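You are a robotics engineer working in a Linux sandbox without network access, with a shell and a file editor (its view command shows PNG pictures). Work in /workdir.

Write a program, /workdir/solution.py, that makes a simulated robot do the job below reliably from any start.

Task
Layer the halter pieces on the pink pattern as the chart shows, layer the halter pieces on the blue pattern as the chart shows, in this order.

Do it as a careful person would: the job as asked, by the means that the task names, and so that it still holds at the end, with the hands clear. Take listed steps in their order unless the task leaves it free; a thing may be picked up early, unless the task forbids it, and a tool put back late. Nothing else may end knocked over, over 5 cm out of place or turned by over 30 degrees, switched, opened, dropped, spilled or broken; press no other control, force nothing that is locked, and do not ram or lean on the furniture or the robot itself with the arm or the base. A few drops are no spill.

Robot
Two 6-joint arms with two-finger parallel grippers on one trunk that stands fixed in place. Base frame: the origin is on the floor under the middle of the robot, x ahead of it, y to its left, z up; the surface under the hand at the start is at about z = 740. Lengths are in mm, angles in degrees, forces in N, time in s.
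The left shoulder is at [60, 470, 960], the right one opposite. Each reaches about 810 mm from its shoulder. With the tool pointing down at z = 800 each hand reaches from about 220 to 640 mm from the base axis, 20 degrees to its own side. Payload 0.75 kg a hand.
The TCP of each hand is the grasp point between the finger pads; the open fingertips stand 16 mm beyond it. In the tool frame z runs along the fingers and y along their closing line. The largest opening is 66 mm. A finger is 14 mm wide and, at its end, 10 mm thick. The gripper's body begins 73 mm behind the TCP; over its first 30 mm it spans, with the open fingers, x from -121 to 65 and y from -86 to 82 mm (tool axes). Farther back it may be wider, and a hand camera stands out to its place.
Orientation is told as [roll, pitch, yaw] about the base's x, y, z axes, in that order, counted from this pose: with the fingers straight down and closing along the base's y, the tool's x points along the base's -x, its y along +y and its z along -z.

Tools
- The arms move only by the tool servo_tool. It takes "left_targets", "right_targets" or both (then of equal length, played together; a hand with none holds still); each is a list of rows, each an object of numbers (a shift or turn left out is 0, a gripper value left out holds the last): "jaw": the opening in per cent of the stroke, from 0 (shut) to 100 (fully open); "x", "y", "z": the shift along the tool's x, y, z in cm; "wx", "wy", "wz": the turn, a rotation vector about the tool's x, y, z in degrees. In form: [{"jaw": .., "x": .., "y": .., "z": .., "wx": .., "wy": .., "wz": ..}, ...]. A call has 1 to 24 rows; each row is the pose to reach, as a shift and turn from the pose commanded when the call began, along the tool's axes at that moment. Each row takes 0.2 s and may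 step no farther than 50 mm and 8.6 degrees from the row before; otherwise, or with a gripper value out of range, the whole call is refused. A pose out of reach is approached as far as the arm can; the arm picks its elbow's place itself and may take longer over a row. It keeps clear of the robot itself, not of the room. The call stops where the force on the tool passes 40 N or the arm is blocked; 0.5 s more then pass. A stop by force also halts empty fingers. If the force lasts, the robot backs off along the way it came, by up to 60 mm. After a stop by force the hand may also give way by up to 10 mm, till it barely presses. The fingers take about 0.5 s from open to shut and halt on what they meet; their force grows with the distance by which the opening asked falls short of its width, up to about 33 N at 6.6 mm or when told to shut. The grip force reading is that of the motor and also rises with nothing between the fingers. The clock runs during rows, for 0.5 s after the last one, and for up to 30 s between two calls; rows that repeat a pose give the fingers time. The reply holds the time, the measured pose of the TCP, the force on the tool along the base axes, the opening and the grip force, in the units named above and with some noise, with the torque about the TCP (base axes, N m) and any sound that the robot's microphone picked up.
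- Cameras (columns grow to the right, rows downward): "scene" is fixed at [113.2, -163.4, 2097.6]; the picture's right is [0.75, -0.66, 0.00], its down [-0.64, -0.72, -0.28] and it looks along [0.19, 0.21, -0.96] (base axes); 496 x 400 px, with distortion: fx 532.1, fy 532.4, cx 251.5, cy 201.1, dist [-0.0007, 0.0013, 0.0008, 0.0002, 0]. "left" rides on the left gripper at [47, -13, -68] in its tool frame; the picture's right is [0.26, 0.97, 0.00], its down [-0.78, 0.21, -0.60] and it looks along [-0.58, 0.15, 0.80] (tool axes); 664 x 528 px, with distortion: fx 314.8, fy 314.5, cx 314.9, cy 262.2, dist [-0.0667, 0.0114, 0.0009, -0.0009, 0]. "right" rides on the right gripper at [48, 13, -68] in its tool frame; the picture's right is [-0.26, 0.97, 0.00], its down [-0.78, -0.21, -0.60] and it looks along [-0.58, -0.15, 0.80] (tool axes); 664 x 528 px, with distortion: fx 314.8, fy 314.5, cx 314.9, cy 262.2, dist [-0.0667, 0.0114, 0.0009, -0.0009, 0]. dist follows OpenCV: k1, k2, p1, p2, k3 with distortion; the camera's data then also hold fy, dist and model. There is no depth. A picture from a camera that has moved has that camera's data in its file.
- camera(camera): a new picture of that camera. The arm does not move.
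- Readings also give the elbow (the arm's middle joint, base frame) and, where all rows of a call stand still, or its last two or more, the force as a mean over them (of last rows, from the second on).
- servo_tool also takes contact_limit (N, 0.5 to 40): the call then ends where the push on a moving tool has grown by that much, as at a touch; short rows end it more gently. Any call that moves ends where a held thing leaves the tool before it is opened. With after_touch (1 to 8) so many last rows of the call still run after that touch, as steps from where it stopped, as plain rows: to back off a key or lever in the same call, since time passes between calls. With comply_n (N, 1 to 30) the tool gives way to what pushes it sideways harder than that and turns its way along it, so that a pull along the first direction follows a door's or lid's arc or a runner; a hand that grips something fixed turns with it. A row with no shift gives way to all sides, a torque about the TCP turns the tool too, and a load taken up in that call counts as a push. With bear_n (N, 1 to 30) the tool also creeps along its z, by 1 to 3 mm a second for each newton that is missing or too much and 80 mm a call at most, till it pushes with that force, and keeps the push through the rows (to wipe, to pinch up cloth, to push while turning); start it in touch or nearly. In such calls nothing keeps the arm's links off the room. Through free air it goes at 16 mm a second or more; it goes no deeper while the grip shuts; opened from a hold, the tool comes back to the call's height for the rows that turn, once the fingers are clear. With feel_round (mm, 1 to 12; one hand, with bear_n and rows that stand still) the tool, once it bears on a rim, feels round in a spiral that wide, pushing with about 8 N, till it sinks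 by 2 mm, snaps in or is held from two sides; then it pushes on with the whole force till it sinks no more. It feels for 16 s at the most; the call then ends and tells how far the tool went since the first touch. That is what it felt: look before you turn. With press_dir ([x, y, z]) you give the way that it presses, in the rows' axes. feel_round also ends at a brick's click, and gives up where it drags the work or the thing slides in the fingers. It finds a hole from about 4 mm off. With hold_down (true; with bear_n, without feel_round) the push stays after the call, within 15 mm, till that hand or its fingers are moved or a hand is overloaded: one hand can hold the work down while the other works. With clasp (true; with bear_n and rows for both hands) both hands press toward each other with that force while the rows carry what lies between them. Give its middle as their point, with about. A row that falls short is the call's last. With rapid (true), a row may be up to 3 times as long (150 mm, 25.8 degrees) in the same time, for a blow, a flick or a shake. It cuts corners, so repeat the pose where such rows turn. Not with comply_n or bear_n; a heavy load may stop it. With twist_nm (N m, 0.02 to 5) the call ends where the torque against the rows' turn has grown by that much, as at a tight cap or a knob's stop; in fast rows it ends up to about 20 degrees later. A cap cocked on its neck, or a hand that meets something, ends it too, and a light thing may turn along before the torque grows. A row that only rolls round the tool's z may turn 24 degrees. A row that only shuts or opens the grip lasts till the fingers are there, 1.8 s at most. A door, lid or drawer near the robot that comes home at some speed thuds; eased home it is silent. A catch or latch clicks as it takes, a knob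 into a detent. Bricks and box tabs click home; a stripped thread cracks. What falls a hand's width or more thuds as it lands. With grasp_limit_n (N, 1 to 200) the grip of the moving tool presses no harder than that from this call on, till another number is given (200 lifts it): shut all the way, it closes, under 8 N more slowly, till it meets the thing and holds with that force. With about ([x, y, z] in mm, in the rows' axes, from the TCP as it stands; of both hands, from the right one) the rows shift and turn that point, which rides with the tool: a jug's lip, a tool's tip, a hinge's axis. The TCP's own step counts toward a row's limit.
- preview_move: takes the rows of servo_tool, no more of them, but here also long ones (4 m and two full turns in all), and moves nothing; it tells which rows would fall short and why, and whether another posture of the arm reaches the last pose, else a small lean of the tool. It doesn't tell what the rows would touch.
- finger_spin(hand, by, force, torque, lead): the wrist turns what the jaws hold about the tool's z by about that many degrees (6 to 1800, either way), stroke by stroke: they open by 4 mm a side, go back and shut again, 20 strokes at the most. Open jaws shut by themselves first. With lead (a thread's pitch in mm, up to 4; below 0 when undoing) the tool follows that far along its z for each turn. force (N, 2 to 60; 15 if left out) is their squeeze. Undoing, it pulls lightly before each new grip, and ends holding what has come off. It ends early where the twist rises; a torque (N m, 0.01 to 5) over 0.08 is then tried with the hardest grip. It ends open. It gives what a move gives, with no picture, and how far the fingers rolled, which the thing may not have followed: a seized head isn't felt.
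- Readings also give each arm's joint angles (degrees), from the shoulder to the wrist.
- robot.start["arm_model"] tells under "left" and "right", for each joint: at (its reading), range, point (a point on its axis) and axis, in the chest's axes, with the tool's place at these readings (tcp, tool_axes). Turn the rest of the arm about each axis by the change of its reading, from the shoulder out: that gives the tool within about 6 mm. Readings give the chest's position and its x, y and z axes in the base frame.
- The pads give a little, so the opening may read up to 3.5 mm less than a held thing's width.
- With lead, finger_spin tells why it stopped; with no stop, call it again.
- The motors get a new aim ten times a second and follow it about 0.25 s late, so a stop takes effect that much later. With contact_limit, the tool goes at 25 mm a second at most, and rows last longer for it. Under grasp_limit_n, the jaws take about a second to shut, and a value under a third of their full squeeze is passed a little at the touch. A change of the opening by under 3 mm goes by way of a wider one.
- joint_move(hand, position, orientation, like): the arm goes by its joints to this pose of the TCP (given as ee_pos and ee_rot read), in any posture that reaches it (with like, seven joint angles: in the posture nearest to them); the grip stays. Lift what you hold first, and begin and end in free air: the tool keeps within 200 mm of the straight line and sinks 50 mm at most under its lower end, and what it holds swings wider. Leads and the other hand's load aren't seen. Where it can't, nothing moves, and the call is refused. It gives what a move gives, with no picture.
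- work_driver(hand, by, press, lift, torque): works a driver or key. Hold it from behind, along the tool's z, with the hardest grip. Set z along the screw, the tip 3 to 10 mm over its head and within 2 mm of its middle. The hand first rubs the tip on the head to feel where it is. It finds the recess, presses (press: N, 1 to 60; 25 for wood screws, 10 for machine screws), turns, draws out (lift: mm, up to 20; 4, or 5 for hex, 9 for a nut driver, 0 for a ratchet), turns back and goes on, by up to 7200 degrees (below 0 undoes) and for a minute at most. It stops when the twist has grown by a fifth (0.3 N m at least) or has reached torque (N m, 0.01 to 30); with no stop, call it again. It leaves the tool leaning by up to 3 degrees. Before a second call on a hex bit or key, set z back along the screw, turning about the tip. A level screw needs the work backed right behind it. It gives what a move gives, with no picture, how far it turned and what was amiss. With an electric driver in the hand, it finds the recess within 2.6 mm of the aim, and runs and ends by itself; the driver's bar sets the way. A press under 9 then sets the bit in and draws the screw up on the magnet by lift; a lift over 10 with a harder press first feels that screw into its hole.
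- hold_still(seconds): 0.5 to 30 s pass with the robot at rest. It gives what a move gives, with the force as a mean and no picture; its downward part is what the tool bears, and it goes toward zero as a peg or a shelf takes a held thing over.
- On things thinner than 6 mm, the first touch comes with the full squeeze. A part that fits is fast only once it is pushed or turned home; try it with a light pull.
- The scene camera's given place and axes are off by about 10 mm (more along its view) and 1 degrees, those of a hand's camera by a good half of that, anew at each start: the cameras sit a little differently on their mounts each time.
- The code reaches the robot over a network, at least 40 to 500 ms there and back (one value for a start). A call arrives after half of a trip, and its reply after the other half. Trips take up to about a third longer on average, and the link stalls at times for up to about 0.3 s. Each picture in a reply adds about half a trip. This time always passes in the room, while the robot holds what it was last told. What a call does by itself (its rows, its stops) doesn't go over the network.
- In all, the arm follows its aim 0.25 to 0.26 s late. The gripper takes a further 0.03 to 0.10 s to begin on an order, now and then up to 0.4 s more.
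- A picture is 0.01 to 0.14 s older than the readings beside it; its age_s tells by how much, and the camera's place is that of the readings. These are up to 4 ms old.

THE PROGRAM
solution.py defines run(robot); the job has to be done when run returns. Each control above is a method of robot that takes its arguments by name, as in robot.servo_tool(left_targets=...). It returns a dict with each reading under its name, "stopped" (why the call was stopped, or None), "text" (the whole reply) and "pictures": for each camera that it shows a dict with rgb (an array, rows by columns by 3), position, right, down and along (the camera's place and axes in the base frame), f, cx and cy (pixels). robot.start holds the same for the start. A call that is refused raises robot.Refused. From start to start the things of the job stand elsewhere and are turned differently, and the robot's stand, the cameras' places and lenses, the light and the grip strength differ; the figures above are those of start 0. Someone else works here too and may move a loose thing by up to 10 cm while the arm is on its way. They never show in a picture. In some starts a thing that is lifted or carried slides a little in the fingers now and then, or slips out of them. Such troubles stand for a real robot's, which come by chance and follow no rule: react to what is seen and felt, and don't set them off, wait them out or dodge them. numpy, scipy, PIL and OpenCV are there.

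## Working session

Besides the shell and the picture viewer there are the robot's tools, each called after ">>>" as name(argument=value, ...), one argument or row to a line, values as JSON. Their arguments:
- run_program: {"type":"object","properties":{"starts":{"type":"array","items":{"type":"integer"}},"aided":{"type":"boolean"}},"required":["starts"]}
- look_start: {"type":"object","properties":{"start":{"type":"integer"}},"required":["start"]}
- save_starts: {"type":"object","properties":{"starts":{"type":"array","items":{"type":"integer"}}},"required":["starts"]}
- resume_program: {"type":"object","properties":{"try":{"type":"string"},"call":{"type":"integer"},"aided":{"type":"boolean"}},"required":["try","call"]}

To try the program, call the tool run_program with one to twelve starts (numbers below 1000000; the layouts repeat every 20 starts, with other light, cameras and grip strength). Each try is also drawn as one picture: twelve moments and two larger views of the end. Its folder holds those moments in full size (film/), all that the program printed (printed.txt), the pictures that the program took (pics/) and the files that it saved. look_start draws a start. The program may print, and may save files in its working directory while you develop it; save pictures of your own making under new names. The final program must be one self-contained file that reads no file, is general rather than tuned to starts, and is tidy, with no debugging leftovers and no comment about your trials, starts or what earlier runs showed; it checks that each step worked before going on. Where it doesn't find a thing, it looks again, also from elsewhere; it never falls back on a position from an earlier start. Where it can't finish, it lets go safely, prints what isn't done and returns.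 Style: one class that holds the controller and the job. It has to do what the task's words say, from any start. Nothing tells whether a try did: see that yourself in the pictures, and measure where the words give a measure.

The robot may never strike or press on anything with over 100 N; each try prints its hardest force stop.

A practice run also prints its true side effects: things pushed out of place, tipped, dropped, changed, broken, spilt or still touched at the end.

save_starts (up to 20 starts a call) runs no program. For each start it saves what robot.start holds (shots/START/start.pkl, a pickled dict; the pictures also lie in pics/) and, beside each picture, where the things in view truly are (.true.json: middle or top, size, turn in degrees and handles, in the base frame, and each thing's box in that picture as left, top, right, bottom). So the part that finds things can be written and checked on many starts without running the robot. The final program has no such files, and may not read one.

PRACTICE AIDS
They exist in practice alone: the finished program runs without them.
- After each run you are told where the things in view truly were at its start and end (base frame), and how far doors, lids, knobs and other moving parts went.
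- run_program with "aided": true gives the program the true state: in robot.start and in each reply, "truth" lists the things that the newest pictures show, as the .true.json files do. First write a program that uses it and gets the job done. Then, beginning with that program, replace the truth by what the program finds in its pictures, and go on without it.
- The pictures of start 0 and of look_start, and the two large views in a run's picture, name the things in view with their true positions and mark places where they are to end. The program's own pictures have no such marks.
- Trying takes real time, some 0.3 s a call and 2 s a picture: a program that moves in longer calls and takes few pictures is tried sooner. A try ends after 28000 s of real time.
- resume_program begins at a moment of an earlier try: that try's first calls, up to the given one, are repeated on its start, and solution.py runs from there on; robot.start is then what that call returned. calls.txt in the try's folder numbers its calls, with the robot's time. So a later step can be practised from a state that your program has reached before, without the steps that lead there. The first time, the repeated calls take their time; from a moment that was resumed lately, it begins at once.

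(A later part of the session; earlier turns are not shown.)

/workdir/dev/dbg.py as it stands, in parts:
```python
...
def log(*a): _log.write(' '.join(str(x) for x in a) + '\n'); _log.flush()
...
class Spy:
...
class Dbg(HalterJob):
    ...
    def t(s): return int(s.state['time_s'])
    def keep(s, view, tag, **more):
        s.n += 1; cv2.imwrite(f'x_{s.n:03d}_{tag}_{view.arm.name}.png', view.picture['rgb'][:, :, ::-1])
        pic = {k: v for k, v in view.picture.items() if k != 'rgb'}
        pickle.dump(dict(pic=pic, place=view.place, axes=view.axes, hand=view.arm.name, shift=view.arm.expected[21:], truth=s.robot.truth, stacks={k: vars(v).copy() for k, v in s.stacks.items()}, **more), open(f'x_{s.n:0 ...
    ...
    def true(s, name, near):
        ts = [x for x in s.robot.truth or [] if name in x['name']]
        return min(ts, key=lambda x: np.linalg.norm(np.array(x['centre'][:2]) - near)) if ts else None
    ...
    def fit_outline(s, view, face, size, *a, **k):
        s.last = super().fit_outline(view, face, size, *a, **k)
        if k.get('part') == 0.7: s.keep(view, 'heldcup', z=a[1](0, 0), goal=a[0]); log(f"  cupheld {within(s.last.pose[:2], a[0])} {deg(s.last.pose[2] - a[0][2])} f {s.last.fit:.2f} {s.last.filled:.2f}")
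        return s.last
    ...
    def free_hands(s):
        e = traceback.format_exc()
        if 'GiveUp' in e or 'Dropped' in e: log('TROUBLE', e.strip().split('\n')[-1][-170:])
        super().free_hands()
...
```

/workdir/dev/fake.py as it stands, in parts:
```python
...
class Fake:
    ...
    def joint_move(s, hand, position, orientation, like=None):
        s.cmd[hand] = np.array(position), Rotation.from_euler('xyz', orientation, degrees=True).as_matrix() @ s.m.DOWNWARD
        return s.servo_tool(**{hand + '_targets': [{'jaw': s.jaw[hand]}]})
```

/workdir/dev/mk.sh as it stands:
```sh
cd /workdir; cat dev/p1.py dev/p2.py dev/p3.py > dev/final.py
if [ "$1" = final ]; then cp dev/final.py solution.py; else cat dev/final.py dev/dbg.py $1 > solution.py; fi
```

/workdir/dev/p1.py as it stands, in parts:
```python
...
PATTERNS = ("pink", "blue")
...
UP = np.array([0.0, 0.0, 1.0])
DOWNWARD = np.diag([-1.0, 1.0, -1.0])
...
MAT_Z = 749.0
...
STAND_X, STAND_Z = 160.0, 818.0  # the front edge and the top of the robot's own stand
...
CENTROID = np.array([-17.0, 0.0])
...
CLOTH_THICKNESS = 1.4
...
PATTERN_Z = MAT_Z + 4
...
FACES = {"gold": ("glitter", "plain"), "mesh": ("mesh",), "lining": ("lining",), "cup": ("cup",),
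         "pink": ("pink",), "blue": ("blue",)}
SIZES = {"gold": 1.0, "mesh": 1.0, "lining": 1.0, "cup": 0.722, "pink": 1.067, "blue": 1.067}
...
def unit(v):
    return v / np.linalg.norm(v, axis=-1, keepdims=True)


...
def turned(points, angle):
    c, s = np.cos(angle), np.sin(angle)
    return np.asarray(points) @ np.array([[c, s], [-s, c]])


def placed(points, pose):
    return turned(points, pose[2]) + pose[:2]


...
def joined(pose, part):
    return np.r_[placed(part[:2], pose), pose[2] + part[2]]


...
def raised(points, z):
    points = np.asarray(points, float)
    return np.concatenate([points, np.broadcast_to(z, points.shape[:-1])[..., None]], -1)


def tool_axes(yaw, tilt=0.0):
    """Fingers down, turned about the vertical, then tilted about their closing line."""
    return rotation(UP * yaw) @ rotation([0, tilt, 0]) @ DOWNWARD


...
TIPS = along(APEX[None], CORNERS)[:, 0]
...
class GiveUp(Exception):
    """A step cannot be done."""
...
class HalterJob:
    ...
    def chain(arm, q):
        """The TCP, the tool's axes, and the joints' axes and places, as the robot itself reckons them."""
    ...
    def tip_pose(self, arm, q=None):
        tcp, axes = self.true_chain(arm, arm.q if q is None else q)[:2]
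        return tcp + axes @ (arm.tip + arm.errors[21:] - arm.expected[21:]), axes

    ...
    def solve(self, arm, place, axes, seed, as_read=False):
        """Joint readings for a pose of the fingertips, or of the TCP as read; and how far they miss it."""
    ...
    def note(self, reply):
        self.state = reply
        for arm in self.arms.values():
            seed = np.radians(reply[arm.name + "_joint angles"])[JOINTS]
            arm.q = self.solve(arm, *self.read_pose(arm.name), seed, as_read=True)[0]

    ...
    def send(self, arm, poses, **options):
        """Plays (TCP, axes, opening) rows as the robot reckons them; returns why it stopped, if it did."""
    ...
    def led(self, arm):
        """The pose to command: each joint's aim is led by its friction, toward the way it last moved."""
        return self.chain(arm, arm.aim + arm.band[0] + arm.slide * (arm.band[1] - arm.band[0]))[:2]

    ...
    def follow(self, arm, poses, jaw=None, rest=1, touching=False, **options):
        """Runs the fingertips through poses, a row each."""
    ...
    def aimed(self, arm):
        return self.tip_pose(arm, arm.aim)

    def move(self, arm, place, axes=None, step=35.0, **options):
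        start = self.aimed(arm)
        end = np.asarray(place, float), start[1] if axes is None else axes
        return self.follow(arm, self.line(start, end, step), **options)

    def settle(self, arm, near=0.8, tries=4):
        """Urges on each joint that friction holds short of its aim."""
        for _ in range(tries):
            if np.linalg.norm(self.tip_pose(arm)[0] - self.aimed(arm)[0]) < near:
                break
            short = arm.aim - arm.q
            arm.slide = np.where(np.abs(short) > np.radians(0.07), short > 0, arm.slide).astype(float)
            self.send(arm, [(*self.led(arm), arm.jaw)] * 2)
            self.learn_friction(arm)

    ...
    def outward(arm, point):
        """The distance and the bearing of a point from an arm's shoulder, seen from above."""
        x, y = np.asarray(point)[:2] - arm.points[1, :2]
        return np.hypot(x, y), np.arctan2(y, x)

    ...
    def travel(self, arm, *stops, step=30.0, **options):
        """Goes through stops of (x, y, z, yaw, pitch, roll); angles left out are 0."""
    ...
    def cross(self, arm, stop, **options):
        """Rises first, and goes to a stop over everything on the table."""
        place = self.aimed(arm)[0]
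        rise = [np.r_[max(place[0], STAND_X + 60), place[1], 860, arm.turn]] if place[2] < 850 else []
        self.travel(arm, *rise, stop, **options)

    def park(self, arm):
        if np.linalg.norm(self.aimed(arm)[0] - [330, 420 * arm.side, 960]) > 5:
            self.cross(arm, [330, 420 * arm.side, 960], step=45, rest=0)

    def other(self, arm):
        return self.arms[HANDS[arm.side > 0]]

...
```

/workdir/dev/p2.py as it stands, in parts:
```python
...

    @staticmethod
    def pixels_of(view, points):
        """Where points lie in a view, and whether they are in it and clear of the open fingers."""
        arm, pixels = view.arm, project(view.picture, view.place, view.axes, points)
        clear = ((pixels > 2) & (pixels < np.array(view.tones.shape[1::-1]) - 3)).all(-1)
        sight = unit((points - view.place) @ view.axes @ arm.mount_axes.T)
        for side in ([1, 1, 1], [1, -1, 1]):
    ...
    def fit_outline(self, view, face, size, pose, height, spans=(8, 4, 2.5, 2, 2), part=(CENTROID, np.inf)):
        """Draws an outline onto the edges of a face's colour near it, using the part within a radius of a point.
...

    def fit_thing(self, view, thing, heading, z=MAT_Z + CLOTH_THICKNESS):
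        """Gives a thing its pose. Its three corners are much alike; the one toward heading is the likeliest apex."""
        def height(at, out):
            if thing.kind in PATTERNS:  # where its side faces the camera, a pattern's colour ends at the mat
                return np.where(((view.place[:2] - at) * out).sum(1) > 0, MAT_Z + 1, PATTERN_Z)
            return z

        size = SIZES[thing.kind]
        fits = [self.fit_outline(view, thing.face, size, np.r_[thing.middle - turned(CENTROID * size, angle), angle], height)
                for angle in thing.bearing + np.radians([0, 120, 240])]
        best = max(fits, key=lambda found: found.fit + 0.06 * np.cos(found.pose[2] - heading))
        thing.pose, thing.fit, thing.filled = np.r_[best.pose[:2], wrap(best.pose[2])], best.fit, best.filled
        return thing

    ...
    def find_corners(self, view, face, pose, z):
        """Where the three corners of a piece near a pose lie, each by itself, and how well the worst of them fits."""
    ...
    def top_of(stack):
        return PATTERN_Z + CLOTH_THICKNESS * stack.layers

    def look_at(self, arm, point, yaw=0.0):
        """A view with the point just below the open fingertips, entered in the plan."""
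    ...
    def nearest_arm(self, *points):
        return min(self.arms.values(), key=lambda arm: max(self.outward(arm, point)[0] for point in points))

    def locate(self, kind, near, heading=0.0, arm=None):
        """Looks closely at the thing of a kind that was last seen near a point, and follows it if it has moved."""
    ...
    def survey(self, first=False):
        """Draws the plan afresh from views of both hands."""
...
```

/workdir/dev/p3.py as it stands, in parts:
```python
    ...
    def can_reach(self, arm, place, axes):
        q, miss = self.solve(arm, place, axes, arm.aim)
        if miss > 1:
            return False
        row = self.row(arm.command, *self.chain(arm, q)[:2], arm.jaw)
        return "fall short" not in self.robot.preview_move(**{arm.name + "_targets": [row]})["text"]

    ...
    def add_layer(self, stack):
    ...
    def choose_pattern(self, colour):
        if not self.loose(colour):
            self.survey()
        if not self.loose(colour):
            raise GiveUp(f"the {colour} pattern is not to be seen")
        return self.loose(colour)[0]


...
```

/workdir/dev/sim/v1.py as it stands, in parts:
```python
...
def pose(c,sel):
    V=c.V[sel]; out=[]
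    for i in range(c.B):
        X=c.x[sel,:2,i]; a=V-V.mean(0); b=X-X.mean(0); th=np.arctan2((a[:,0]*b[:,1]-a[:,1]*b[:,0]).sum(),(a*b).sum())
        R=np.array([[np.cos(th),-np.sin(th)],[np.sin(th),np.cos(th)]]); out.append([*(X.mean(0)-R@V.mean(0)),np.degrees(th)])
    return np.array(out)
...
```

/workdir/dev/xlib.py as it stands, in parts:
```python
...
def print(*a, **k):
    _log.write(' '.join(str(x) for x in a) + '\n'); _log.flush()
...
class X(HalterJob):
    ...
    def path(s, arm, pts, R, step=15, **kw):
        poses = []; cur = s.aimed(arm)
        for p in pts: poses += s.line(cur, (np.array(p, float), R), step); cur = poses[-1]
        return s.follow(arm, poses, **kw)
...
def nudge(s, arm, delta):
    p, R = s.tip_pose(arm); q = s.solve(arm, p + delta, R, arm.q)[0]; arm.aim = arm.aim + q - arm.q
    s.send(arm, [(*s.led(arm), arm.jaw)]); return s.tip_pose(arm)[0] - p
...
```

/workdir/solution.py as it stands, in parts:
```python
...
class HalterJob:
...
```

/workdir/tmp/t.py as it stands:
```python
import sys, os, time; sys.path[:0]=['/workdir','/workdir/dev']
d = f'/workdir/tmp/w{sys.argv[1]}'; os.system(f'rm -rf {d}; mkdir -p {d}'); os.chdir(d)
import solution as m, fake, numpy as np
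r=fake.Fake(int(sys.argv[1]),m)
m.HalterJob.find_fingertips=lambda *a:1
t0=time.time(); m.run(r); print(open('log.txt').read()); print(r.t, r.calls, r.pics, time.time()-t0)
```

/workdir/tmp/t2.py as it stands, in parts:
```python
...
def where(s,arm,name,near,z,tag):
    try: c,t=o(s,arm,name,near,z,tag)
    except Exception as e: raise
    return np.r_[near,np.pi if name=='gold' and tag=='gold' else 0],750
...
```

```bash
cd /workdir; python - <<'E'
s=open('dev/p1.py').read()
s=s.replace('''    def settle(self, arm''','''    def nudge(self, arm, way):
        """A short step of the aim, with the joints' friction overcome at once. Returns where the fingertips get to."""
        place, axes = self.aimed(arm)
        step = self.solve(arm, place + way, axes, arm.aim)[0] - arm.aim
        arm.slide = np.where(np.abs(step) > 0.05 * np.abs(step).max(), step > 0, arm.slide).astype(float)
        arm.aim = arm.aim + step
        stopped = self.send(arm, [(*self.led(arm), arm.jaw)])
        if stopped:
            raise GiveUp(f"the {arm.name} hand was stopped: {stopped[:90]}")
        return self.tip_pose(arm)[0]

    def settle(self, arm''')
open('dev/p1.py','w').write(s)
s=open('dev/p2.py').read()
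s=s.replace('''        def height(at, out):
            if thing.kind in PATTERNS:  # where its side faces the camera, a pattern's colour ends at the mat
                return np.where(((view.place[:2] - at) * out).sum(1) > 0, MAT_Z + 1, PATTERN_Z)
            return z

        size = SIZES[thing.kind]
''','''        size, height = SIZES[thing.kind], self.rim_height(view) if thing.kind in PATTERNS else lambda *_: z
''')
s=s.replace('''    def fit_thing(''','''    @staticmethod
    def rim_height(view):
        """Where its side faces the camera, a pattern's colour ends at the mat."""
        return lambda at, out: np.where(((view.place[:2] - at) * out).sum(1) > 0, MAT_Z + 1, PATTERN_Z)

    def fit_thing(''')
open('dev/p2.py','w').write(s)
E
cat > dev/e22.py <<'E'


class Ex(Dbg):
    def pick(s, name, values):
        v = values[s.rng.integers(len(values))]; s.picks.append(f'{name} {v}'); return v
    def choice(s, name, value): return {'height': 36.0}.get(name, value)
    def lies_on(s, arm, kind, stack):
        s.ok = super().lies_on(arm, kind, stack); return True
    def touch(s, arm, point, axes, floor, firm):
        s.move(arm, raised(point, floor + 14), axes, step=20); s.settle(arm, 1.5, 1)
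        for height in (7, 3): s.move(arm, raised(point, floor + height), axes, step=4)
        give = np.clip((s.outward(arm, point)[0] / 330) ** 2, 0.6, 2.5); step = np.clip(give / 2.5, 0.3, 0.7); held = 0; place = s.tip_pose(arm)[0]; tr = []
        for _ in range(22):
            last, place = place, s.nudge(arm, -step * UP); sunk = last[2] - place[2]
            tr.append(f"{place[2] - floor:.2f}/{s.state[arm.name + '_wrist_force'][2]:.0f}")
            held = held + step - sunk if sunk < 0.6 * step and place[2] < floor + 2.2 else 0
            if held > firm * give: break
        log(f'   touch r {s.outward(arm, point)[0]:.0f} step {step:.2f}', *tr[-9:]); return give
    def stroke(s, point, way, floor):
        arm = s.nearest_arm(point); s.park(s.other(arm)); F = arm.name + '_wrist_force'
        mode = s.pick('mode', ['own', 'own', 'bear']); firm = s.pick('firm', [0.5, 1.0]) if mode == 'own' else 0.5
        stances = s.stances(arm, point, 0.0)
        s.cross(arm, np.r_[max(point[0], STAND_X + 70), point[1], 850, stances[0]], jaw=2, rest=0)
        stance = next((st for st in stances if all(s.can_reach(arm, raised(p, floor - 1), tool_axes(*st)) for p in (point, point + way))), None)
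        if stance is None: raise GiveUp('too near')
        axes = tool_axes(*stance); s.travel(arm, np.r_[point, floor + 35, stance], rest=0)
        give = s.touch(arm, point, axes, floor + 5 * abs(np.sin(stance[1])), firm)
        start = place = s.tip_pose(arm)[0]; aim0 = s.aimed(arm)[0]; n = int(np.linalg.norm(way) / 3) + 1; tr = []
        if mode == 'own':
            dz = 0
            for k in range(n):
                place = s.nudge(arm, raised(way / n, dz)); lag = (way * (k + 1) / n - (place - start)[:2]) @ unit(way); up = place[2] - start[2]
                dz = give / 2 if lag > 4.5 else -up if up > 0.3 and lag < 2 else 0
                tr.append(f'{up:+.1f}/{lag:.1f}')
        else:
            q = s.solve(arm, aim0 + raised(way, 0), axes, arm.aim)[0]; arm.slide = (q > arm.aim).astype(float)
            s.follow(arm, [(aim0 + raised(way, 0) * k / (2 * n), axes) for k in range(1, 2 * n + 1)], rest=1, touching=True, bear_n=1)
            if not getattr(s, 'told', 0): log(s.state['text'][:300]); s.told = 1
            place = s.tip_pose(arm)[0]; tr.append(f'{place[2] - start[2]:+.1f}/{(way - (place - start)[:2]) @ unit(way):.1f}')
        hand = (place - start)[:2]
        for dz in (1.5 * give, 1.5 * give, 3): p2 = s.nudge(arm, dz * UP); tr.append(f'^{p2[2] - start[2]:.1f}/{(p2 - start)[:2] @ unit(way):.1f}')
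        s.move(arm, s.aimed(arm)[0] + 40 * UP, step=12, touching=True)
        if mode == 'bear':
            tcp, ax = s.chain(arm, arm.aim)[:2]; rot = Rotation.from_matrix(ax @ DOWNWARD).as_euler('xyz', degrees=True)
            s.note(s.robot.joint_move(hand=arm.name, position=tcp.tolist(), orientation=rot.tolist(), like=s.state[arm.name + '_joint angles'])); arm.command = tcp, ax
        log('   stroke', *s.picks, f'want {way} hand {hand}', *tr); s.picks = []
    def true_up(s, kind, stack, count):
        face, z, off, k0 = FACES[kind][-1], s.top_of(stack) + CLOTH_THICKNESS, np.zeros(3), None
        for i in range(count + 1):
            view = s.look_at(s.nearest_arm(stack.pose[:2]), placed(CENTROID, stack.pose)); s.keep(view, 'stack')
            r = s.fit_outline(view, stack.colour, SIZES[stack.colour], stack.pose, s.rim_height(view), (6, 4, 2.5, 2, 2)); moved = r.pose[:2] - stack.pose[:2]
            if r.fit > 0.35: stack.pose = r.pose
            corners, fit = s.find_corners(view, face, stack.pose, z); t = s.true(kind, stack.pose[:2])
            if corners is None or t['top_z'] > 800: log('HANG'); raise TimeoutError
            log(f"PAT {(corners - placed(TIPS, joined(stack.pose, off))).round().astype(int).tolist()} f {fit:.2f} top {t['top_z']} pat {moved}", f'got {corners[k0] - before}' if k0 is not None else '')
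            if i == count: break
            if np.linalg.norm(corners - placed(TIPS, joined(stack.pose, off)), axis=1).max() < 2.5:
                log('CONVERGED'); off = np.zeros(3) if off.any() else np.r_[turned([6, 0], s.rng.uniform(0, 6.3)), s.rng.uniform(-0.04, 0.04)]
            goals = placed(TIPS, joined(stack.pose, off)); misses = goals - corners
            k0 = int(np.argmax(np.linalg.norm(misses, axis=1) + 0.4 * (misses * unit(goals - goals.mean(0))).sum(1))); before = corners[k0]
            s.picks.append(f'c{k0}'); way = misses[k0] / max(1, np.linalg.norm(misses[k0]) / 20)
            try: s.stroke(corners[k0] + 24 * unit(corners.mean(0) - corners[k0]), way, z)
            except GiveUp as e: log('gave up', e); s.picks = []; s.free_hands()
    def run(s):
        s.rng = np.random.default_rng(int(s.robot.start['pictures']['left']['rgb'].sum())); s.picks = []
        s.survey(first=True)
        for colour in PATTERNS: s.stacks[colour] = SimpleNamespace(colour=colour, pose=s.locate(colour, s.choose_pattern(colour).middle).pose, layers=0)
        try:
            for stack in s.stacks.values():
                s.add_layer(stack); stack.layers = 0; s.true_up('gold', stack, 6); stack.layers = 1
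                if stack.colour == 'pink': s.add_layer(stack); stack.layers = 1; s.true_up('mesh', stack, 2); stack.layers = 2; s.add_layer(stack); stack.layers = 2; s.true_up('lining', stack, 2); stack.layers = 3; break
        except GiveUp as e: log('gave up', e)
        s.free_hands()
LIMIT = 650
def run(robot):
    try: Ex(Spy(robot)).run()
    except Exception: log(traceback.format_exc()[-700:])
E
sed -i "s/if k.get('part') == 0.7: s.keep/if face == 'cup' and len(a) > 3: s.keep/" dev/dbg.py
sh dev/mk.sh dev/e22.py; OMP_NUM_THREADS=1 timeout 500 python tmp/t.py 1 2>&1 | tail -32 | cut -c1-200
```

```text
survey 48 [8, 8] [array([0., 0.]), array([0., 0.])] gold2 mesh2 lini2 cup2 pink1 blue1
 see pink l [311.4 142.5] -0.0 fit 0.88 1.00 t48
 see blue r [ 311.3 -202.4] 0.0 fit 0.87 1.00 t53
 see glitter l [311.8 315.8] 180.0 fit 0.99 1.00 t58
  tow flip l corner 0 facing -1 bend 48.0 cost 110 to [360.9 355.1] 48.0
  pinch l [-6.6 -0.3] h -0.0 pitch 0.0 skew 0.0 o 1.5 lands 1 stops 0
  release miss [ 1.2  0.9 -0.3] o 1.5
 see plain l [365.7 349.4] 45.1 fit 0.98 1.00 t95
  tow home l corner -1 facing 1 bend -45.2 cost 39 to [311.4 142.5] -0.0
  pinch l [-7.4 -0.3] h 0.0 pitch 0.0 skew 0.0 o 1.5 lands 1 stops 0
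  release miss [-1.3  2.6 -7.1] o 1.5
RESULT pink gold False [0. 0.] -0.0 f 0.00 0.00 true [ 59. 194.] top 750 axle [-0.  0.] corner [-0.  0.] t135
HANG
Traceback (most recent call last):
  File "/workdir/solution.py", line 1363, in run
    try: Ex(Spy(robot)).run()
         ~~~~~~~~~~~~~~~~~~^^
  File "/workdir/solution.py", line 1357, in run
    s.add_layer(stack); stack.layers = 0; s.true_up('gold', stack, 6); stack.layers = 1
                                          ~~~~~~~~~^^^^^^^^^^^^^^^^^^
  File "/workdir/solution.py", line 1341, in true_up
    if corners is None or t['top_z'] > 800: log('HANG'); raise TimeoutError
                                                         ^^^^^^^^^^^^^^^^^^
TimeoutError


137.0000000000003 67 24 27.599183320999146
```

```bash
cd /workdir; sed -i "s/    def choice(s, name, value): return {'height': 36.0}.get(name, value)/    def choice(s, name, value):\n        if name == 'lay': v = s.pick('lay', [6.0, 14.0]); log('  lay', v); s.picks = []; return v\n        return {'height': 36.0}.get(name, value)/" dev/e22.py; sh dev/mk.sh dev/e22.py
cat > tmp/e22t.py <<'E'
import sys, os, time; sys.path[:0]=['/workdir','/workdir/dev']
os.makedirs('/workdir/tmp/w',exist_ok=True); os.chdir('/workdir/tmp/w')
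import solution as m, fake, numpy as np
r=fake.Fake(1,m); m.HalterJob.find_fingertips=lambda *a:1
if not hasattr(r,'joint_move'): r.joint_move=lambda **k: s.state
s=m.Ex(m.Spy(r)); s.rng=np.random.default_rng(1); s.picks=[]; s.survey(first=True)
for k in range(3): s.stroke(np.array([300.,200]),np.array([5.,-8]),749.)
print(open('log.txt').read())
E
OMP_NUM_THREADS=1 python tmp/e22t.py 2>&1 | tail -12 | cut -c1-220
```

```text
survey 48 [8, 8] [array([0., 0.]), array([0., 0.])] gold2 mesh2 lini2 cup2 pink1 blue1
   touch r 361 step 0.48 2.14/0 1.66/0 1.19/0 0.71/0 0.23/0 -0.01/1 -0.01/3 -0.01/5 -0.01/7
   stroke mode own firm 1.0 want [ 5. -8.] hand [ 5.8 -8.9] -0.0/-1.2 -0.0/-1.2 +0.0/-1.2 +0.0/-1.2 ^7.2/14.0 ^9.0/13.9 ^12.0/13.9
   touch r 361 step 0.48 2.52/0 2.04/0 1.56/0 1.08/0 0.60/0 0.12/0 -0.02/1 -0.02/3

   stroke mode bear want [ 5. -8.] hand [ 5.6 -9.4] +0.2/-1.5 ^8.2/14.3 ^10.0/14.2 ^13.0/14.2
   touch r 361 step 0.48 2.52/0 2.04/0 1.56/0 1.08/0 0.60/0 0.12/0 -0.02/1 -0.02/3
   stroke mode bear want [ 5. -8.] hand [ 5.5 -9.6] +0.2/-1.6 ^8.2/14.3 ^10.0/14.3 ^13.0/14.2
```

```bash
cd /workdir; python - <<'E'
s=open('dev/p1.py').read()
s=s.replace('''    def nudge(self''','''    def measure_friction(self, arm):
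        """Moves all joints a little one way and back, and notes how far each falls short."""
        for side in (1, 0):
            arm.aim, arm.slide = arm.aim + np.radians(side - 0.5), np.full(6, float(side))
            if self.send(arm, [(*self.led(arm), arm.jaw)] * 2):
                return
            arm.band[side] += arm.aim - arm.q

    def nudge(self''')
open('dev/p1.py','w').write(s)
s=open('dev/e22.py').read()
s=s.replace("s.move(arm, raised(point, floor + 14), axes, step=20); s.settle(arm, 1.5, 1)\n        for height in (7, 3): s.move(arm, raised(point, floor + height), axes, step=4)",
"s.move(arm, raised(point, floor + 22), axes, step=20); b = arm.band.copy(); s.measure_friction(arm); b1 = arm.band.copy()\n        if s.rng.random() < 0.15: s.measure_friction(arm); log('   band', np.degrees(b1).round(2).tolist(), 'd1', np.degrees(b1 - b).round(2).tolist(), 'd2', np.degrees(arm.band - b1).round(2).tolist())\n        for height in (12, 6, 3): s.nudge(arm, raised(point, floor + height) - s.aimed(arm)[0])")
open('dev/e22.py','w').write(s)
E
sh dev/mk.sh dev/e22.py; OMP_NUM_THREADS=1 python tmp/e22t.py 2>&1 | tail -12 | cut -c1-320
```

```text
survey 48 [8, 8] [array([0., 0.]), array([0., 0.])] gold2 mesh2 lini2 cup2 pink1 blue1
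   touch r 361 step 0.48 2.52/0 2.04/0 1.56/0 1.08/0 0.60/0 0.13/0 -0.02/1 -0.02/3 -0.02/5
   stroke mode own firm 1.0 want [ 5. -8.] hand [ 5. -8.] +0.0/0.0 +0.0/0.0 +0.0/0.0 +0.0/0.0 ^0.5/9.4 ^2.3/9.4 ^5.3/9.4
   touch r 361 step 0.48 2.52/0 2.04/0 1.56/0 1.08/0 0.60/0 0.13/0 -0.02/1 -0.02/3
   stroke mode own firm 0.5 want [ 5. -8.] hand [ 5. -8.] +0.0/0.0 +0.0/0.0 +0.0/0.0 +0.0/0.0 ^1.0/9.4 ^2.8/9.4 ^5.8/9.4
   touch r 361 step 0.48 2.52/0 2.04/0 1.56/0 1.08/0 0.60/0 0.13/0 -0.02/1 -0.02/3
   stroke mode own firm 0.5 want [ 5. -8.] hand [ 5. -8.] +0.0/0.0 +0.0/0.0 +0.0/0.0 +0.0/0.0 ^1.0/9.4 ^2.8/9.4 ^5.8/9.4
```

>>> run_program(
  starts=[1,3,4,5,0,2,7,12,15,6],
  aided=true,
)

```text
start 1: the program ran to its end; ended at 337 s after 255 calls; force stops 0; side effects: ht gold is still touched; picture: runs/027_start1/film.png
truly, at the start (base frame, mm): gold piece middle [330.0, 316.0, 750.0]; gold piece middle [505.0, -30.0, 750.0]; mesh piece middle [471.0, 143.0, 750.0]; mesh piece middle [294.0, -376.0, 750.0]; lining piece middle [295.0, -30.0, 750.0]; lining piece middle [470.0, -203.0, 750.0]; triangle cup middle [476.0, 316.0, 763.0]; triangle cup middle [476.0, -376.0, 763.0]; pink pattern middle [312.0, 143.0, 751.0], turned -90.0 degrees; blue pattern middle [312.0, -203.0, 751.0], turned -90.0 degrees; green work board middle [400.0, -30.0, 744.0], turned -90.0 degrees; black thumb nut middle [715.0, -230.0, 1175.0], turned -90.0 degrees; black thumb nut middle [715.0, -290.0, 1175.0], turned -90.0 degrees; chart middle [754.0, -207.0, 873.0], turned -85.0 degrees; winder bed middle [760.0, -30.0, 1200.0], turned -90.0 degrees
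truly, at the end (base frame, mm): gold piece middle [292.0, 91.0, 833.0]; gold piece middle [505.0, -30.0, 750.0]; mesh piece middle [471.0, 143.0, 750.0]; mesh piece middle [294.0, -376.0, 750.0]; lining piece middle [295.0, -30.0, 750.0]; lining piece middle [471.0, -203.0, 750.0]; triangle cup middle [476.0, 316.0, 763.0]; triangle cup middle [476.0, -376.0, 763.0]; pink pattern middle [312.0, 143.0, 751.0], turned -90.0 degrees; blue pattern middle [312.0, -203.0, 751.0], turned -90.0 degrees; green work board middle [400.0, -30.0, 744.0], turned -90.0 degrees; skirt on a hanger middle [548.0, -775.0, 1092.0], turned -178.0 degrees; black thumb nut middle [715.0, -290.0, 1175.0], turned -90.0 degrees

start 3: the program ran to its end; ended at 301 s after 225 calls; force stops 2, the hardest at 40 N; side effects: ht gold is still touched; picture: runs/027_start3/film.png
truly, at the start (base frame, mm): gold piece middle [330.0, 316.0, 750.0]; gold piece middle [505.0, -30.0, 750.0]; mesh piece middle [471.0, 143.0, 750.0]; mesh piece middle [294.0, -376.0, 750.0]; lining piece middle [295.0, -30.0, 750.0]; lining piece middle [470.0, -203.0, 750.0]; triangle cup middle [476.0, 316.0, 763.0]; triangle cup middle [476.0, -376.0, 763.0]; pink pattern middle [312.0, 143.0, 751.0], turned -90.0 degrees; blue pattern middle [312.0, -203.0, 751.0], turned -90.0 degrees; green work board middle [400.0, -30.0, 744.0], turned -90.0 degrees; black thumb nut middle [715.0, -230.0, 1175.0], turned -90.0 degrees; black thumb nut middle [715.0, -290.0, 1175.0], turned -90.0 degrees
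truly, at the end (base frame, mm): gold piece middle [292.0, 98.0, 854.0]; gold piece middle [505.0, -30.0, 750.0]; mesh piece middle [471.0, 143.0, 750.0]; mesh piece middle [294.0, -376.0, 750.0]; lining piece middle [295.0, -30.0, 750.0]; lining piece middle [471.0, -203.0, 750.0]; triangle cup middle [476.0, 316.0, 763.0]; triangle cup middle [476.0, -376.0, 763.0]; pink pattern middle [312.0, 143.0, 751.0], turned -90.0 degrees; blue pattern middle [312.0, -203.0, 751.0], turned -90.0 degrees; green work board middle [400.0, -30.0, 744.0], turned -90.0 degrees; skirt on a hanger middle [548.0, -775.0, 1092.0], turned -178.0 degrees

start 4: the program ran to its end; ended at 233 s after 149 calls; force stops 1, the hardest at 40 N; side effects: ht gold is still touched; picture: runs/027_start4/film.png
truly, at the start (base frame, mm): gold piece middle [330.0, 316.0, 750.0]; gold piece middle [505.0, -30.0, 750.0]; mesh piece middle [471.0, 143.0, 750.0]; mesh piece middle [294.0, -376.0, 750.0]; lining piece middle [295.0, -30.0, 750.0]; lining piece middle [470.0, -203.0, 750.0]; triangle cup middle [476.0, 316.0, 763.0]; triangle cup middle [476.0, -376.0, 763.0]; pink pattern middle [312.0, 143.0, 751.0], turned -90.0 degrees; blue pattern middle [312.0, -203.0, 751.0], turned -90.0 degrees; green work board middle [400.0, -30.0, 744.0], turned -90.0 degrees; black thumb nut middle [715.0, -230.0, 1175.0], turned -90.0 degrees
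truly, at the end (base frame, mm): gold piece middle [300.0, 163.0, 828.0]; gold piece middle [505.0, -30.0, 750.0]; mesh piece middle [471.0, 143.0, 750.0]; mesh piece middle [294.0, -376.0, 750.0]; lining piece middle [295.0, -30.0, 750.0]; lining piece middle [471.0, -203.0, 750.0]; triangle cup middle [476.0, 316.0, 763.0]; triangle cup middle [476.0, -376.0, 763.0]; pink pattern middle [312.0, 143.0, 751.0], turned -90.0 degrees; blue pattern middle [312.0, -203.0, 751.0], turned -90.0 degrees; green work board middle [400.0, -30.0, 744.0], turned -90.0 degrees; skirt on a hanger middle [548.0, -775.0, 1092.0], turned -178.0 degrees

start 5: the program ran to its end; ended at 255 s after 198 calls; force stops 1, the hardest at 40 N; side effects: ht gold is still touched; picture: runs/027_start5/film.png
truly, at the start (base frame, mm): gold piece middle [329.0, 316.0, 750.0]; gold piece middle [505.0, -30.0, 750.0]; mesh piece middle [471.0, 143.0, 750.0]; mesh piece middle [295.0, -376.0, 750.0]; lining piece middle [295.0, -30.0, 750.0]; lining piece middle [471.0, -203.0, 750.0]; triangle cup middle [476.0, 316.0, 763.0]; triangle cup middle [476.0, -376.0, 763.0]; pink pattern middle [312.0, 143.0, 751.0], turned -90.0 degrees; blue pattern middle [312.0, -203.0, 751.0], turned -90.0 degrees; green work board middle [400.0, -30.0, 744.0], turned -90.0 degrees; black thumb nut middle [715.0, -230.0, 1175.0], turned -90.0 degrees
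truly, at the end (base frame, mm): gold piece middle [282.0, 136.0, 854.0]; gold piece middle [505.0, -30.0, 750.0]; mesh piece middle [471.0, 143.0, 750.0]; mesh piece middle [295.0, -376.0, 750.0]; lining piece middle [295.0, -30.0, 750.0]; lining piece middle [471.0, -203.0, 750.0]; triangle cup middle [476.0, 316.0, 763.0]; triangle cup middle [476.0, -376.0, 763.0]; pink pattern middle [312.0, 143.0, 751.0], turned -90.0 degrees; blue pattern middle [312.0, -203.0, 751.0], turned -90.0 degrees; green work board middle [400.0, -30.0, 744.0], turned -90.0 degrees; skirt on a hanger middle [548.0, -775.0, 1092.0], turned -178.0 degrees

start 0: the program ran to its end; ended at 288 s after 234 calls; force stops 2, the hardest at 40 N; side effects: ht gold is still touched; picture: runs/027_start0/film.png
truly, at the start (base frame, mm): gold piece middle [379.0, 466.0, 750.0]; gold piece middle [555.0, 120.0, 750.0]; mesh piece middle [521.0, 293.0, 750.0]; mesh piece middle [345.0, -226.0, 750.0]; lining piece middle [345.0, 120.0, 750.0]; lining piece middle [521.0, -53.0, 750.0]; triangle cup middle [526.0, 466.0, 763.0]; triangle cup middle [526.0, -226.0, 763.0]; pink pattern middle [362.0, 293.0, 751.0], turned -90.0 degrees; blue pattern middle [362.0, -53.0, 751.0], turned -90.0 degrees; green work board middle [450.0, 120.0, 744.0], turned -90.0 degrees; black thumb nut middle [765.0, -80.0, 1175.0], turned -90.0 degrees; black thumb nut middle [765.0, -140.0, 1175.0], turned -90.0 degrees
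truly, at the end (base frame, mm): gold piece middle [344.0, 297.0, 845.0]; gold piece middle [555.0, 120.0, 750.0]; mesh piece middle [521.0, 293.0, 750.0]; mesh piece middle [345.0, -226.0, 750.0]; lining piece middle [345.0, 120.0, 750.0]; lining piece middle [521.0, -53.0, 750.0]; triangle cup middle [526.0, 466.0, 763.0]; triangle cup middle [526.0, -226.0, 763.0]; pink pattern middle [361.0, 297.0, 751.0], turned -91.0 degrees; blue pattern middle [362.0, -53.0, 751.0], turned -90.0 degrees; green work board middle [450.0, 120.0, 744.0], turned -90.0 degrees; skirt on a hanger middle [598.0, -625.0, 1092.0], turned -178.0 degrees; blouse on a hanger middle [594.0, -702.0, 1118.0], turned 178.0 degrees

start 2: the program ran to its end; ended at 186 s after 124 calls; force stops 3, the hardest at 40 N; side effects: ht gold is still touched; picture: runs/027_start2/film.png
truly, at the start (base frame, mm): gold piece middle [329.0, 466.0, 750.0]; gold piece middle [505.0, 120.0, 750.0]; mesh piece middle [471.0, 293.0, 750.0]; mesh piece middle [295.0, -226.0, 750.0]; lining piece middle [295.0, 120.0, 750.0]; lining piece middle [471.0, -53.0, 750.0]; triangle cup middle [476.0, 466.0, 763.0]; triangle cup middle [476.0, -226.0, 763.0]; pink pattern middle [312.0, 293.0, 751.0], turned -90.0 degrees; blue pattern middle [312.0, -53.0, 751.0], turned -90.0 degrees; green work board middle [400.0, 120.0, 744.0], turned -90.0 degrees; chart middle [729.0, -34.0, 873.0], turned -85.0 degrees
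truly, at the end (base frame, mm): gold piece middle [299.0, 300.0, 842.0]; gold piece middle [505.0, 120.0, 750.0]; mesh piece middle [471.0, 293.0, 750.0]; mesh piece middle [295.0, -226.0, 750.0]; lining piece middle [295.0, 120.0, 750.0]; lining piece middle [471.0, -53.0, 750.0]; triangle cup middle [476.0, 466.0, 763.0]; triangle cup middle [476.0, -226.0, 763.0]; pink pattern middle [312.0, 293.0, 751.0], turned -90.0 degrees; blue pattern middle [312.0, -53.0, 751.0], turned -90.0 degrees; green work board middle [400.0, 120.0, 744.0], turned -90.0 degrees; skirt on a hanger middle [548.0, -625.0, 1092.0], turned -178.0 degrees; blouse on a hanger middle [544.0, -702.0, 1118.0], turned 178.0 degrees

start 7: the program ran to its end; ended at 522 s after 424 calls; force stops 5, the hardest at 40 N; side effects: none; picture: runs/027_start7/film.png
truly, at the start (base frame, mm): gold piece middle [329.0, 466.0, 750.0]; gold piece middle [505.0, 120.0, 750.0]; mesh piece middle [471.0, 293.0, 750.0]; mesh piece middle [295.0, -226.0, 750.0]; lining piece middle [295.0, 120.0, 750.0]; lining piece middle [471.0, -53.0, 750.0]; triangle cup middle [476.0, 466.0, 763.0]; triangle cup middle [476.0, -226.0, 763.0]; pink pattern middle [312.0, 293.0, 751.0], turned -90.0 degrees; blue pattern middle [312.0, -53.0, 751.0], turned -90.0 degrees; green work board middle [400.0, 120.0, 744.0], turned -90.0 degrees; chart middle [756.0, -65.0, 873.0], turned -85.0 degrees; black thumb nut middle [715.0, -80.0, 1175.0], turned -90.0 degrees; black thumb nut middle [715.0, -140.0, 1175.0], turned -90.0 degrees
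truly, at the end (base frame, mm): gold piece middle [312.0, 290.0, 755.0]; gold piece middle [506.0, 120.0, 750.0]; mesh piece middle [299.0, 297.0, 757.0]; mesh piece middle [295.0, -226.0, 750.0]; lining piece middle [290.0, 296.0, 759.0]; lining piece middle [471.0, -53.0, 750.0]; triangle cup middle [476.0, 466.0, 763.0]; triangle cup middle [476.0, -226.0, 763.0]; pink pattern middle [312.0, 293.0, 751.0], turned -90.0 degrees; blue pattern middle [312.0, -53.0, 751.0], turned -90.0 degrees; skirt on a hanger middle [548.0, -625.0, 1092.0], turned -178.0 degrees; green work board middle [400.0, 120.0, 744.0], turned -90.0 degrees; blouse on a hanger middle [544.0, -702.0, 1118.0], turned 178.0 degrees

start 12: the program ran to its end; ended at 207 s after 118 calls; force stops 3, the hardest at 40 N; side effects: ht gold is still touched; picture: runs/027_start12/film.png
truly, at the start (base frame, mm): gold piece middle [329.0, 416.0, 750.0]; gold piece middle [505.0, 70.0, 750.0]; mesh piece middle [471.0, 243.0, 750.0]; mesh piece middle [295.0, -276.0, 750.0]; lining piece middle [295.0, 70.0, 750.0]; lining piece middle [471.0, -103.0, 750.0]; triangle cup middle [476.0, 416.0, 763.0]; triangle cup middle [476.0, -276.0, 763.0]; pink pattern middle [312.0, 243.0, 751.0], turned -90.0 degrees; blue pattern middle [312.0, -103.0, 751.0], turned -90.0 degrees; green work board middle [400.0, 70.0, 744.0], turned -90.0 degrees; black thumb nut middle [715.0, -130.0, 1175.0], turned -90.0 degrees; black thumb nut middle [715.0, -190.0, 1175.0], turned -90.0 degrees
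truly, at the end (base frame, mm): gold piece middle [297.0, 247.0, 843.0]; gold piece middle [505.0, 70.0, 750.0]; mesh piece middle [471.0, 243.0, 750.0]; mesh piece middle [295.0, -276.0, 750.0]; lining piece middle [295.0, 70.0, 750.0]; lining piece middle [471.0, -103.0, 750.0]; triangle cup middle [476.0, 416.0, 763.0]; triangle cup middle [476.0, -276.0, 763.0]; pink pattern middle [313.0, 241.0, 751.0], turned -90.0 degrees; blue pattern middle [312.0, -103.0, 751.0], turned -90.0 degrees; green work board middle [400.0, 70.0, 744.0], turned -90.0 degrees; skirt on a hanger middle [548.0, -675.0, 1092.0], turned -178.0 degrees

start 15: the program ran to its end; ended at 199 s after 128 calls; force stops 1, the hardest at 40 N; side effects: ht gold is still touched; picture: runs/027_start15/film.png
truly, at the start (base frame, mm): gold piece middle [380.0, 416.0, 750.0]; gold piece middle [555.0, 70.0, 750.0]; mesh piece middle [521.0, 243.0, 750.0]; mesh piece middle [344.0, -276.0, 750.0]; lining piece middle [345.0, 70.0, 750.0]; lining piece middle [521.0, -103.0, 750.0]; triangle cup middle [526.0, 416.0, 763.0]; triangle cup middle [526.0, -276.0, 763.0]; pink pattern middle [362.0, 243.0, 751.0], turned -90.0 degrees; blue pattern middle [362.0, -103.0, 751.0], turned -90.0 degrees; green work board middle [450.0, 70.0, 744.0], turned -90.0 degrees; black thumb nut middle [765.0, -130.0, 1175.0], turned -90.0 degrees
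truly, at the end (base frame, mm): gold piece middle [350.0, 185.0, 847.0]; gold piece middle [556.0, 70.0, 750.0]; mesh piece middle [521.0, 243.0, 750.0]; mesh piece middle [345.0, -276.0, 750.0]; lining piece middle [345.0, 70.0, 750.0]; lining piece middle [521.0, -103.0, 750.0]; triangle cup middle [526.0, 416.0, 763.0]; triangle cup middle [526.0, -276.0, 763.0]; pink pattern middle [362.0, 243.0, 751.0], turned -90.0 degrees; blue pattern middle [362.0, -103.0, 751.0], turned -90.0 degrees; green work board middle [450.0, 70.0, 744.0], turned -90.0 degrees; skirt on a hanger middle [598.0, -675.0, 1092.0], turned -178.0 degrees

start 6: the program ran to its end; ended at 213 s after 134 calls; force stops 2, the hardest at 45 N; side effects: ht gold is still touched; picture: runs/027_start6/film.png
truly, at the start (base frame, mm): gold piece middle [330.0, 316.0, 750.0]; gold piece middle [505.0, -30.0, 750.0]; mesh piece middle [471.0, 143.0, 750.0]; mesh piece middle [294.0, -376.0, 750.0]; lining piece middle [295.0, -30.0, 750.0]; lining piece middle [470.0, -203.0, 750.0]; triangle cup middle [476.0, 316.0, 763.0]; triangle cup middle [476.0, -376.0, 763.0]; pink pattern middle [312.0, 143.0, 751.0], turned -90.0 degrees; blue pattern middle [312.0, -203.0, 751.0], turned -90.0 degrees; green work board middle [400.0, -30.0, 744.0], turned -90.0 degrees
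truly, at the end (base frame, mm): gold piece middle [264.0, 88.0, 855.0]; gold piece middle [505.0, -30.0, 750.0]; mesh piece middle [471.0, 143.0, 750.0]; mesh piece middle [294.0, -376.0, 750.0]; lining piece middle [295.0, -30.0, 750.0]; lining piece middle [471.0, -203.0, 750.0]; triangle cup middle [476.0, 316.0, 763.0]; triangle cup middle [476.0, -376.0, 763.0]; pink pattern middle [312.0, 143.0, 751.0], turned -90.0 degrees; blue pattern middle [312.0, -203.0, 751.0], turned -90.0 degrees; green work board middle [400.0, -30.0, 744.0], turned -90.0 degrees; skirt on a hanger middle [548.0, -775.0, 1092.0], turned -178.0 degrees
```

```bash
cd /workdir; for d in runs/027_start{1,3,4,2,12,15,6}; do echo == $d; grep -E "touch|stroke|PAT|gave|STOP|HANG|band|CONV" $d/log.txt | cut -c1-250; done | sed 's/stopped in row//; s/the force on the tool passed its limit//; s/(the readings are from after the stop); the commanded//' | head -100
```

```text
== runs/027_start1
PAT [[-3, -6], [1, -10], [-2, 6]] f 0.54 top 774.0 pat [-0.3  0.8] 
   touch r 348 step 0.45 1.27/5 1.17/5 1.05/5 0.13/5 -0.05/6 -1.23/6 -1.23/8 -1.25/9 -1.25/9
   stroke c1 mode own firm 1.0 want [-1.1  9.8] hand [0.2 5.5] +1.4/3.1 +1.8/4.3 +2.0/4.2 +1.8/4.4 ^2.7/9.2 ^4.2/9.4 ^5.8/9.9
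PAT [[-3, -4], [1, -3], [-4, 9]] f 0.76 top 770.0 pat [ 0.2 -0.2] got [0.9 7.2]
   touch r 422 step 0.65 2.19/5 0.99/5 0.49/5 0.29/7 -0.01/9 -0.01/9
   stroke c2 mode bear want [ 4.  -8.9] hand [ 4.3 -9.4] +0.4/-0.6 ^1.8/12.5 ^2.8/11.9 ^5.4/12.0
PAT [[0, -8], [1, -11], [3, -8]] f 0.97 top 759.0 pat [-0.3  0.3] got [  6.9 -16.7]
   touch r 349 step 0.45 4.90/6 4.80/5 3.92/5 3.13/5 2.92/6 2.82/6 1.53/6 1.43/5 1.32/4
   stroke c1 mode bear want [-1.1 10.7] hand [1.1 5.8] -1.1/5.0 ^-1.3/7.5 ^-1.1/8.5 ^0.6/9.6
PAT [[-2, 0], [0, -1], [0, 1]] f 0.97 top 758.0 pat [ 0.2 -0. ] got [-0.9  9.3]
CONVERGED
   touch r 442 step 0.70 2.45/4 1.55/5 0.85/5 -0.05/5 -0.85/6 -1.16/6 -1.25/10
  STOP left 276  1 (left hand): the held thing left the tool; the commanded pose is now the measured one [364.3 144.3 755.8]
gave up the left hand was stopped:  1 (left hand): the held thing left the tool; the commanded pose is now the 
PAT [[-5, 2], [0, 3], [-1, 5]] f 0.88 top 758.0 pat [-0.3 -1.9] got [ 2.5 -0.9]
   touch r 444 step 0.70 4.03/5 3.21/5 3.03/5 2.11/4 1.11/5 0.83/4 0.51/6 0.31/6
   stroke c0 mode own firm 0.5 want [ 5.5 -1.7] hand [1.1 0.6] +0.2/3.0 -0.1/4.8 ^1.4/2.0 ^4.3/2.7 ^8.5/5.4
PAT [[-1, 4], [2, 4], [0, 6]] f 0.97 top 758.0 pat [0.1 0.1] got [4.1 2. ]
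   touch r 430 step 0.68 2.88/5 1.68/5 1.28/5 1.08/5 -0.32/6 -1.02/5 -1.22/6 -1.22/8
   stroke c2 mode bear want [-0.4 -5.6] hand [ 1.9 -7.9] +2.4/-2.2 ^3.4/8.6 ^5.0/9.5 ^8.1/9.4
HANG
    if corners is None or t['top_z'] > 800: log('HANG'); raise TimeoutError
== runs/027_start3
PAT [[-5, -5], [-2, -8], [10, -3]] f 0.68 top 770.0 pat [-0.1  0.3] 
   touch r 439 step 0.70 2.31/5 2.01/5 0.99/5 0.50/7 0.30/7 0.19/10
   stroke c2 mode bear want [-9.7  2.6] hand [-4.3 -2. ] +0.3/6.4 ^0.3/6.0 ^0.1/8.4 ^0.9/10.2
PAT [[-12, -7], [-9, -6], [-2, -5]] f 0.94 top 765.0 pat [ 0.8 -0.4] got [-11.   -2.5]
   band [[-0.22, -2.57, -0.71, -0.02, -0.38, -0.25], [0.29, -0.25, 0.21, -0.06, 0.2, 0.28]] d1 [[-0.11, -0.27, 0.33, -0.1, 0.03, 0.09], [0.1, -0.13, 0.06, -0.27, -0.26, 0.23]] d2 [[0.08, 0.1, -0.13, -0.18, 0.2, 0.43], [-0.18, -0.02, -0.21, 0.26, -0.1
   touch r 447 step 0.70 3.29/5 2.99/4 1.21/6 1.01/5 0.80/7
   stroke c0 mode own firm 0.5 want [12.4  7.2] hand [12.5  4.3] -0.1/0.9 +0.1/0.4 -0.0/0.8 +0.0/0.9 +0.1/1.4 ^1.1/14.3 ^4.3/14.5 ^7.3/14.9
PAT [[1, -3], [1, -6], [4, -4]] f 0.96 top 758.0 pat [-1.6  1. ] got [11.6  5.1]
   touch r 348 step 0.45 1.12/6 0.92/6 -0.27/6 -0.47/6 -0.57/6 -0.97/9 -1.07/10 -1.07/12 -1.07/12
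  STOP left 236  1 (left hand):  at 40 N  [262.  186.3 757.4]
gave up the left hand was stopped:  1 (left hand):  at 40 N (the readings
PAT [[-8, 3], [-5, 0], [-6, 5]] f 0.87 top 762.0 pat [ 1.8 -0.9] got [-4.5  4.6]
   touch r 442 step 0.70 1.37/6 1.17/6 0.88/7 0.48/6 0.37/8
   stroke c0 mode own firm 1.0 want [ 7.7 -3. ] hand [ 7.8 -7.7] +0.3/-2.5 +0.4/-2.6 +0.6/-1.8 ^0.9/11.3 ^3.0/11.4 ^6.6/11.5
PAT [[3, -8], [8, -2], [0, 3]] f 0.96 top 760.0 pat [-1.4  0.6] got [ 9.1 -9.7]
   touch r 350 step 0.45 1.91/6 1.42/7 1.12/5 0.62/5 0.22/5 -0.18/7 -0.68/6 -0.88/6 -0.98/9
   stroke c1 mode bear want [-8.3  2. ] hand [-0.1 -0.5] +0.1/8.5 ^1.9/3.9 ^1.9/5.6 ^1.9/7.5
HANG
    if corners is None or t['top_z'] > 800: log('HANG'); raise TimeoutError
== runs/027_start4
PAT [[-2, -1], [-5, -9], [4, -7]] f 0.97 top 758.0 pat [-0.4  0.8] 
   touch r 347 step 0.44 2.66/4 2.55/5 1.66/6 1.56/4 1.35/5 0.04/6 0.04/4 -0.06/6 -0.16/5
   stroke c1 mode own firm 1.0 want [4.9 9. ] hand [5.2 6. ] -0.1/2.4 +0.4/2.6 +0.2/2.7 +0.3/2.5 ^1.5/8.6 ^3.1/9.1 ^6.2/9.8
PAT [[-1, -1], [-3, -8], [3, -6]] f 0.97 top 758.0 pat [0.  0.1] got [2.2 1.6]
   touch r 347 step 0.44 1.38/6 0.78/5 0.59/4 -0.12/5 -0.22/4 -1.71/5 -1.81/6 -1.81/7 -1.81/8
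  STOP left 224  1 (left hand):  at 40 N  [259.9 187.6 756.1]
gave up the left hand was stopped:  1 (left hand):  at 40 N (the readings
HANG
    if corners is None or t['top_z'] > 800: log('HANG'); raise TimeoutError
== runs/027_start2
PAT [[-1, -11], [3, -12], [15, -7]] f 0.61 top 772.0 pat [-0.6  1. ] 
   touch r 247 step 0.30 2.44/7 1.65/7 1.55/8 0.86/7 0.86/6 -0.32/7 -0.42/7 -0.42/6 -0.51/7
  STOP left 179  1 (left hand):  at 40 N  [266.2 332.6 754.8]
gave up the left hand was stopped:  1 (left hand):  at 40 N (the readings
HANG
    if corners is None or t['top_z'] > 800: log('HANG'); raise TimeoutError
== runs/027_start12
PAT [[-3, -2], [-1, -8], [7, -2]] f 0.41 top 774.0 pat [-0.2 -0.4] 
   touch r 271 step 0.30 0.72/5 0.62/6 0.42/6 0.32/6 0.12/7 -0.95/7 -1.15/6 -1.28/5 -1.38/7
  STOP left 197  3 (left hand):  at 40 N  [256.2 286.  755.6]
   stroke c1 mode bear want [0.9 7.9] hand [ 1.5 -0.4] +2.5/8.2 ^4.7/-2.6 ^4.8/-2.4 ^7.2/-2.2
HANG
    if corners is None or t['top_z'] > 800: log('HANG'); raise TimeoutError
== runs/027_start15
PAT [[-5, -5], [-3, -12], [13, -5]] f 0.62 top 771.0 pat [-0.2  0.2] 
   touch r 310 step 0.35 1.93/4 0.93/5 0.02/5 0.02/5 -0.88/6 -0.98/5 0.40/12
   stroke c1 mode own firm 1.0 want [ 3.3 11.7] hand [4.7 8.5] +0.7/2.3 +0.7/2.7 +0.7/2.9 +0.7/2.6 +0.7/2.7 ^0.9/10.7 ^1.8/11.2 ^4.3/12.0
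HANG
    if corners is None or t['top_z'] > 800: log('HANG'); raise TimeoutError
== runs/027_start6
  GRIPSTOP  1 (left hand):  at 45 N (the readings are from after the stop); the
PAT [[-5, -7], [-4, -9], [-2, -7]] f 0.93 top 759.0 pat [-0.6  1.1] 
   touch r 343 step 0.43 1.82/6 0.42/5 0.32/6 0.22/5
   stroke c1 mode bear want [3.9 8.6] hand [5.3 4. ] -0.3/3.6 ^-0.1/7.1 ^0.7/8.3 ^3.2/8.2
PAT [[-5, -5], [-2, -2], [-3, 0]] f 0.95 top 759.0 pat [ 0.6 -0.8] got [3.1 5.8]
   touch r 444 step 0.70 2.08/6 1.08/4 0.88/5 0.57/6 0.57/7
  STOP left 204  1 (left hand): the held thing left the tool; the commanded pose is now the measured one [361.6 142.8 755.8]
gave up the left hand was stopped:  1 (left hand): the held thing left the tool; the commanded pose is now the 
HANG
    if corners is None or t['top_z'] > 800: log('HANG'); raise TimeoutError
```

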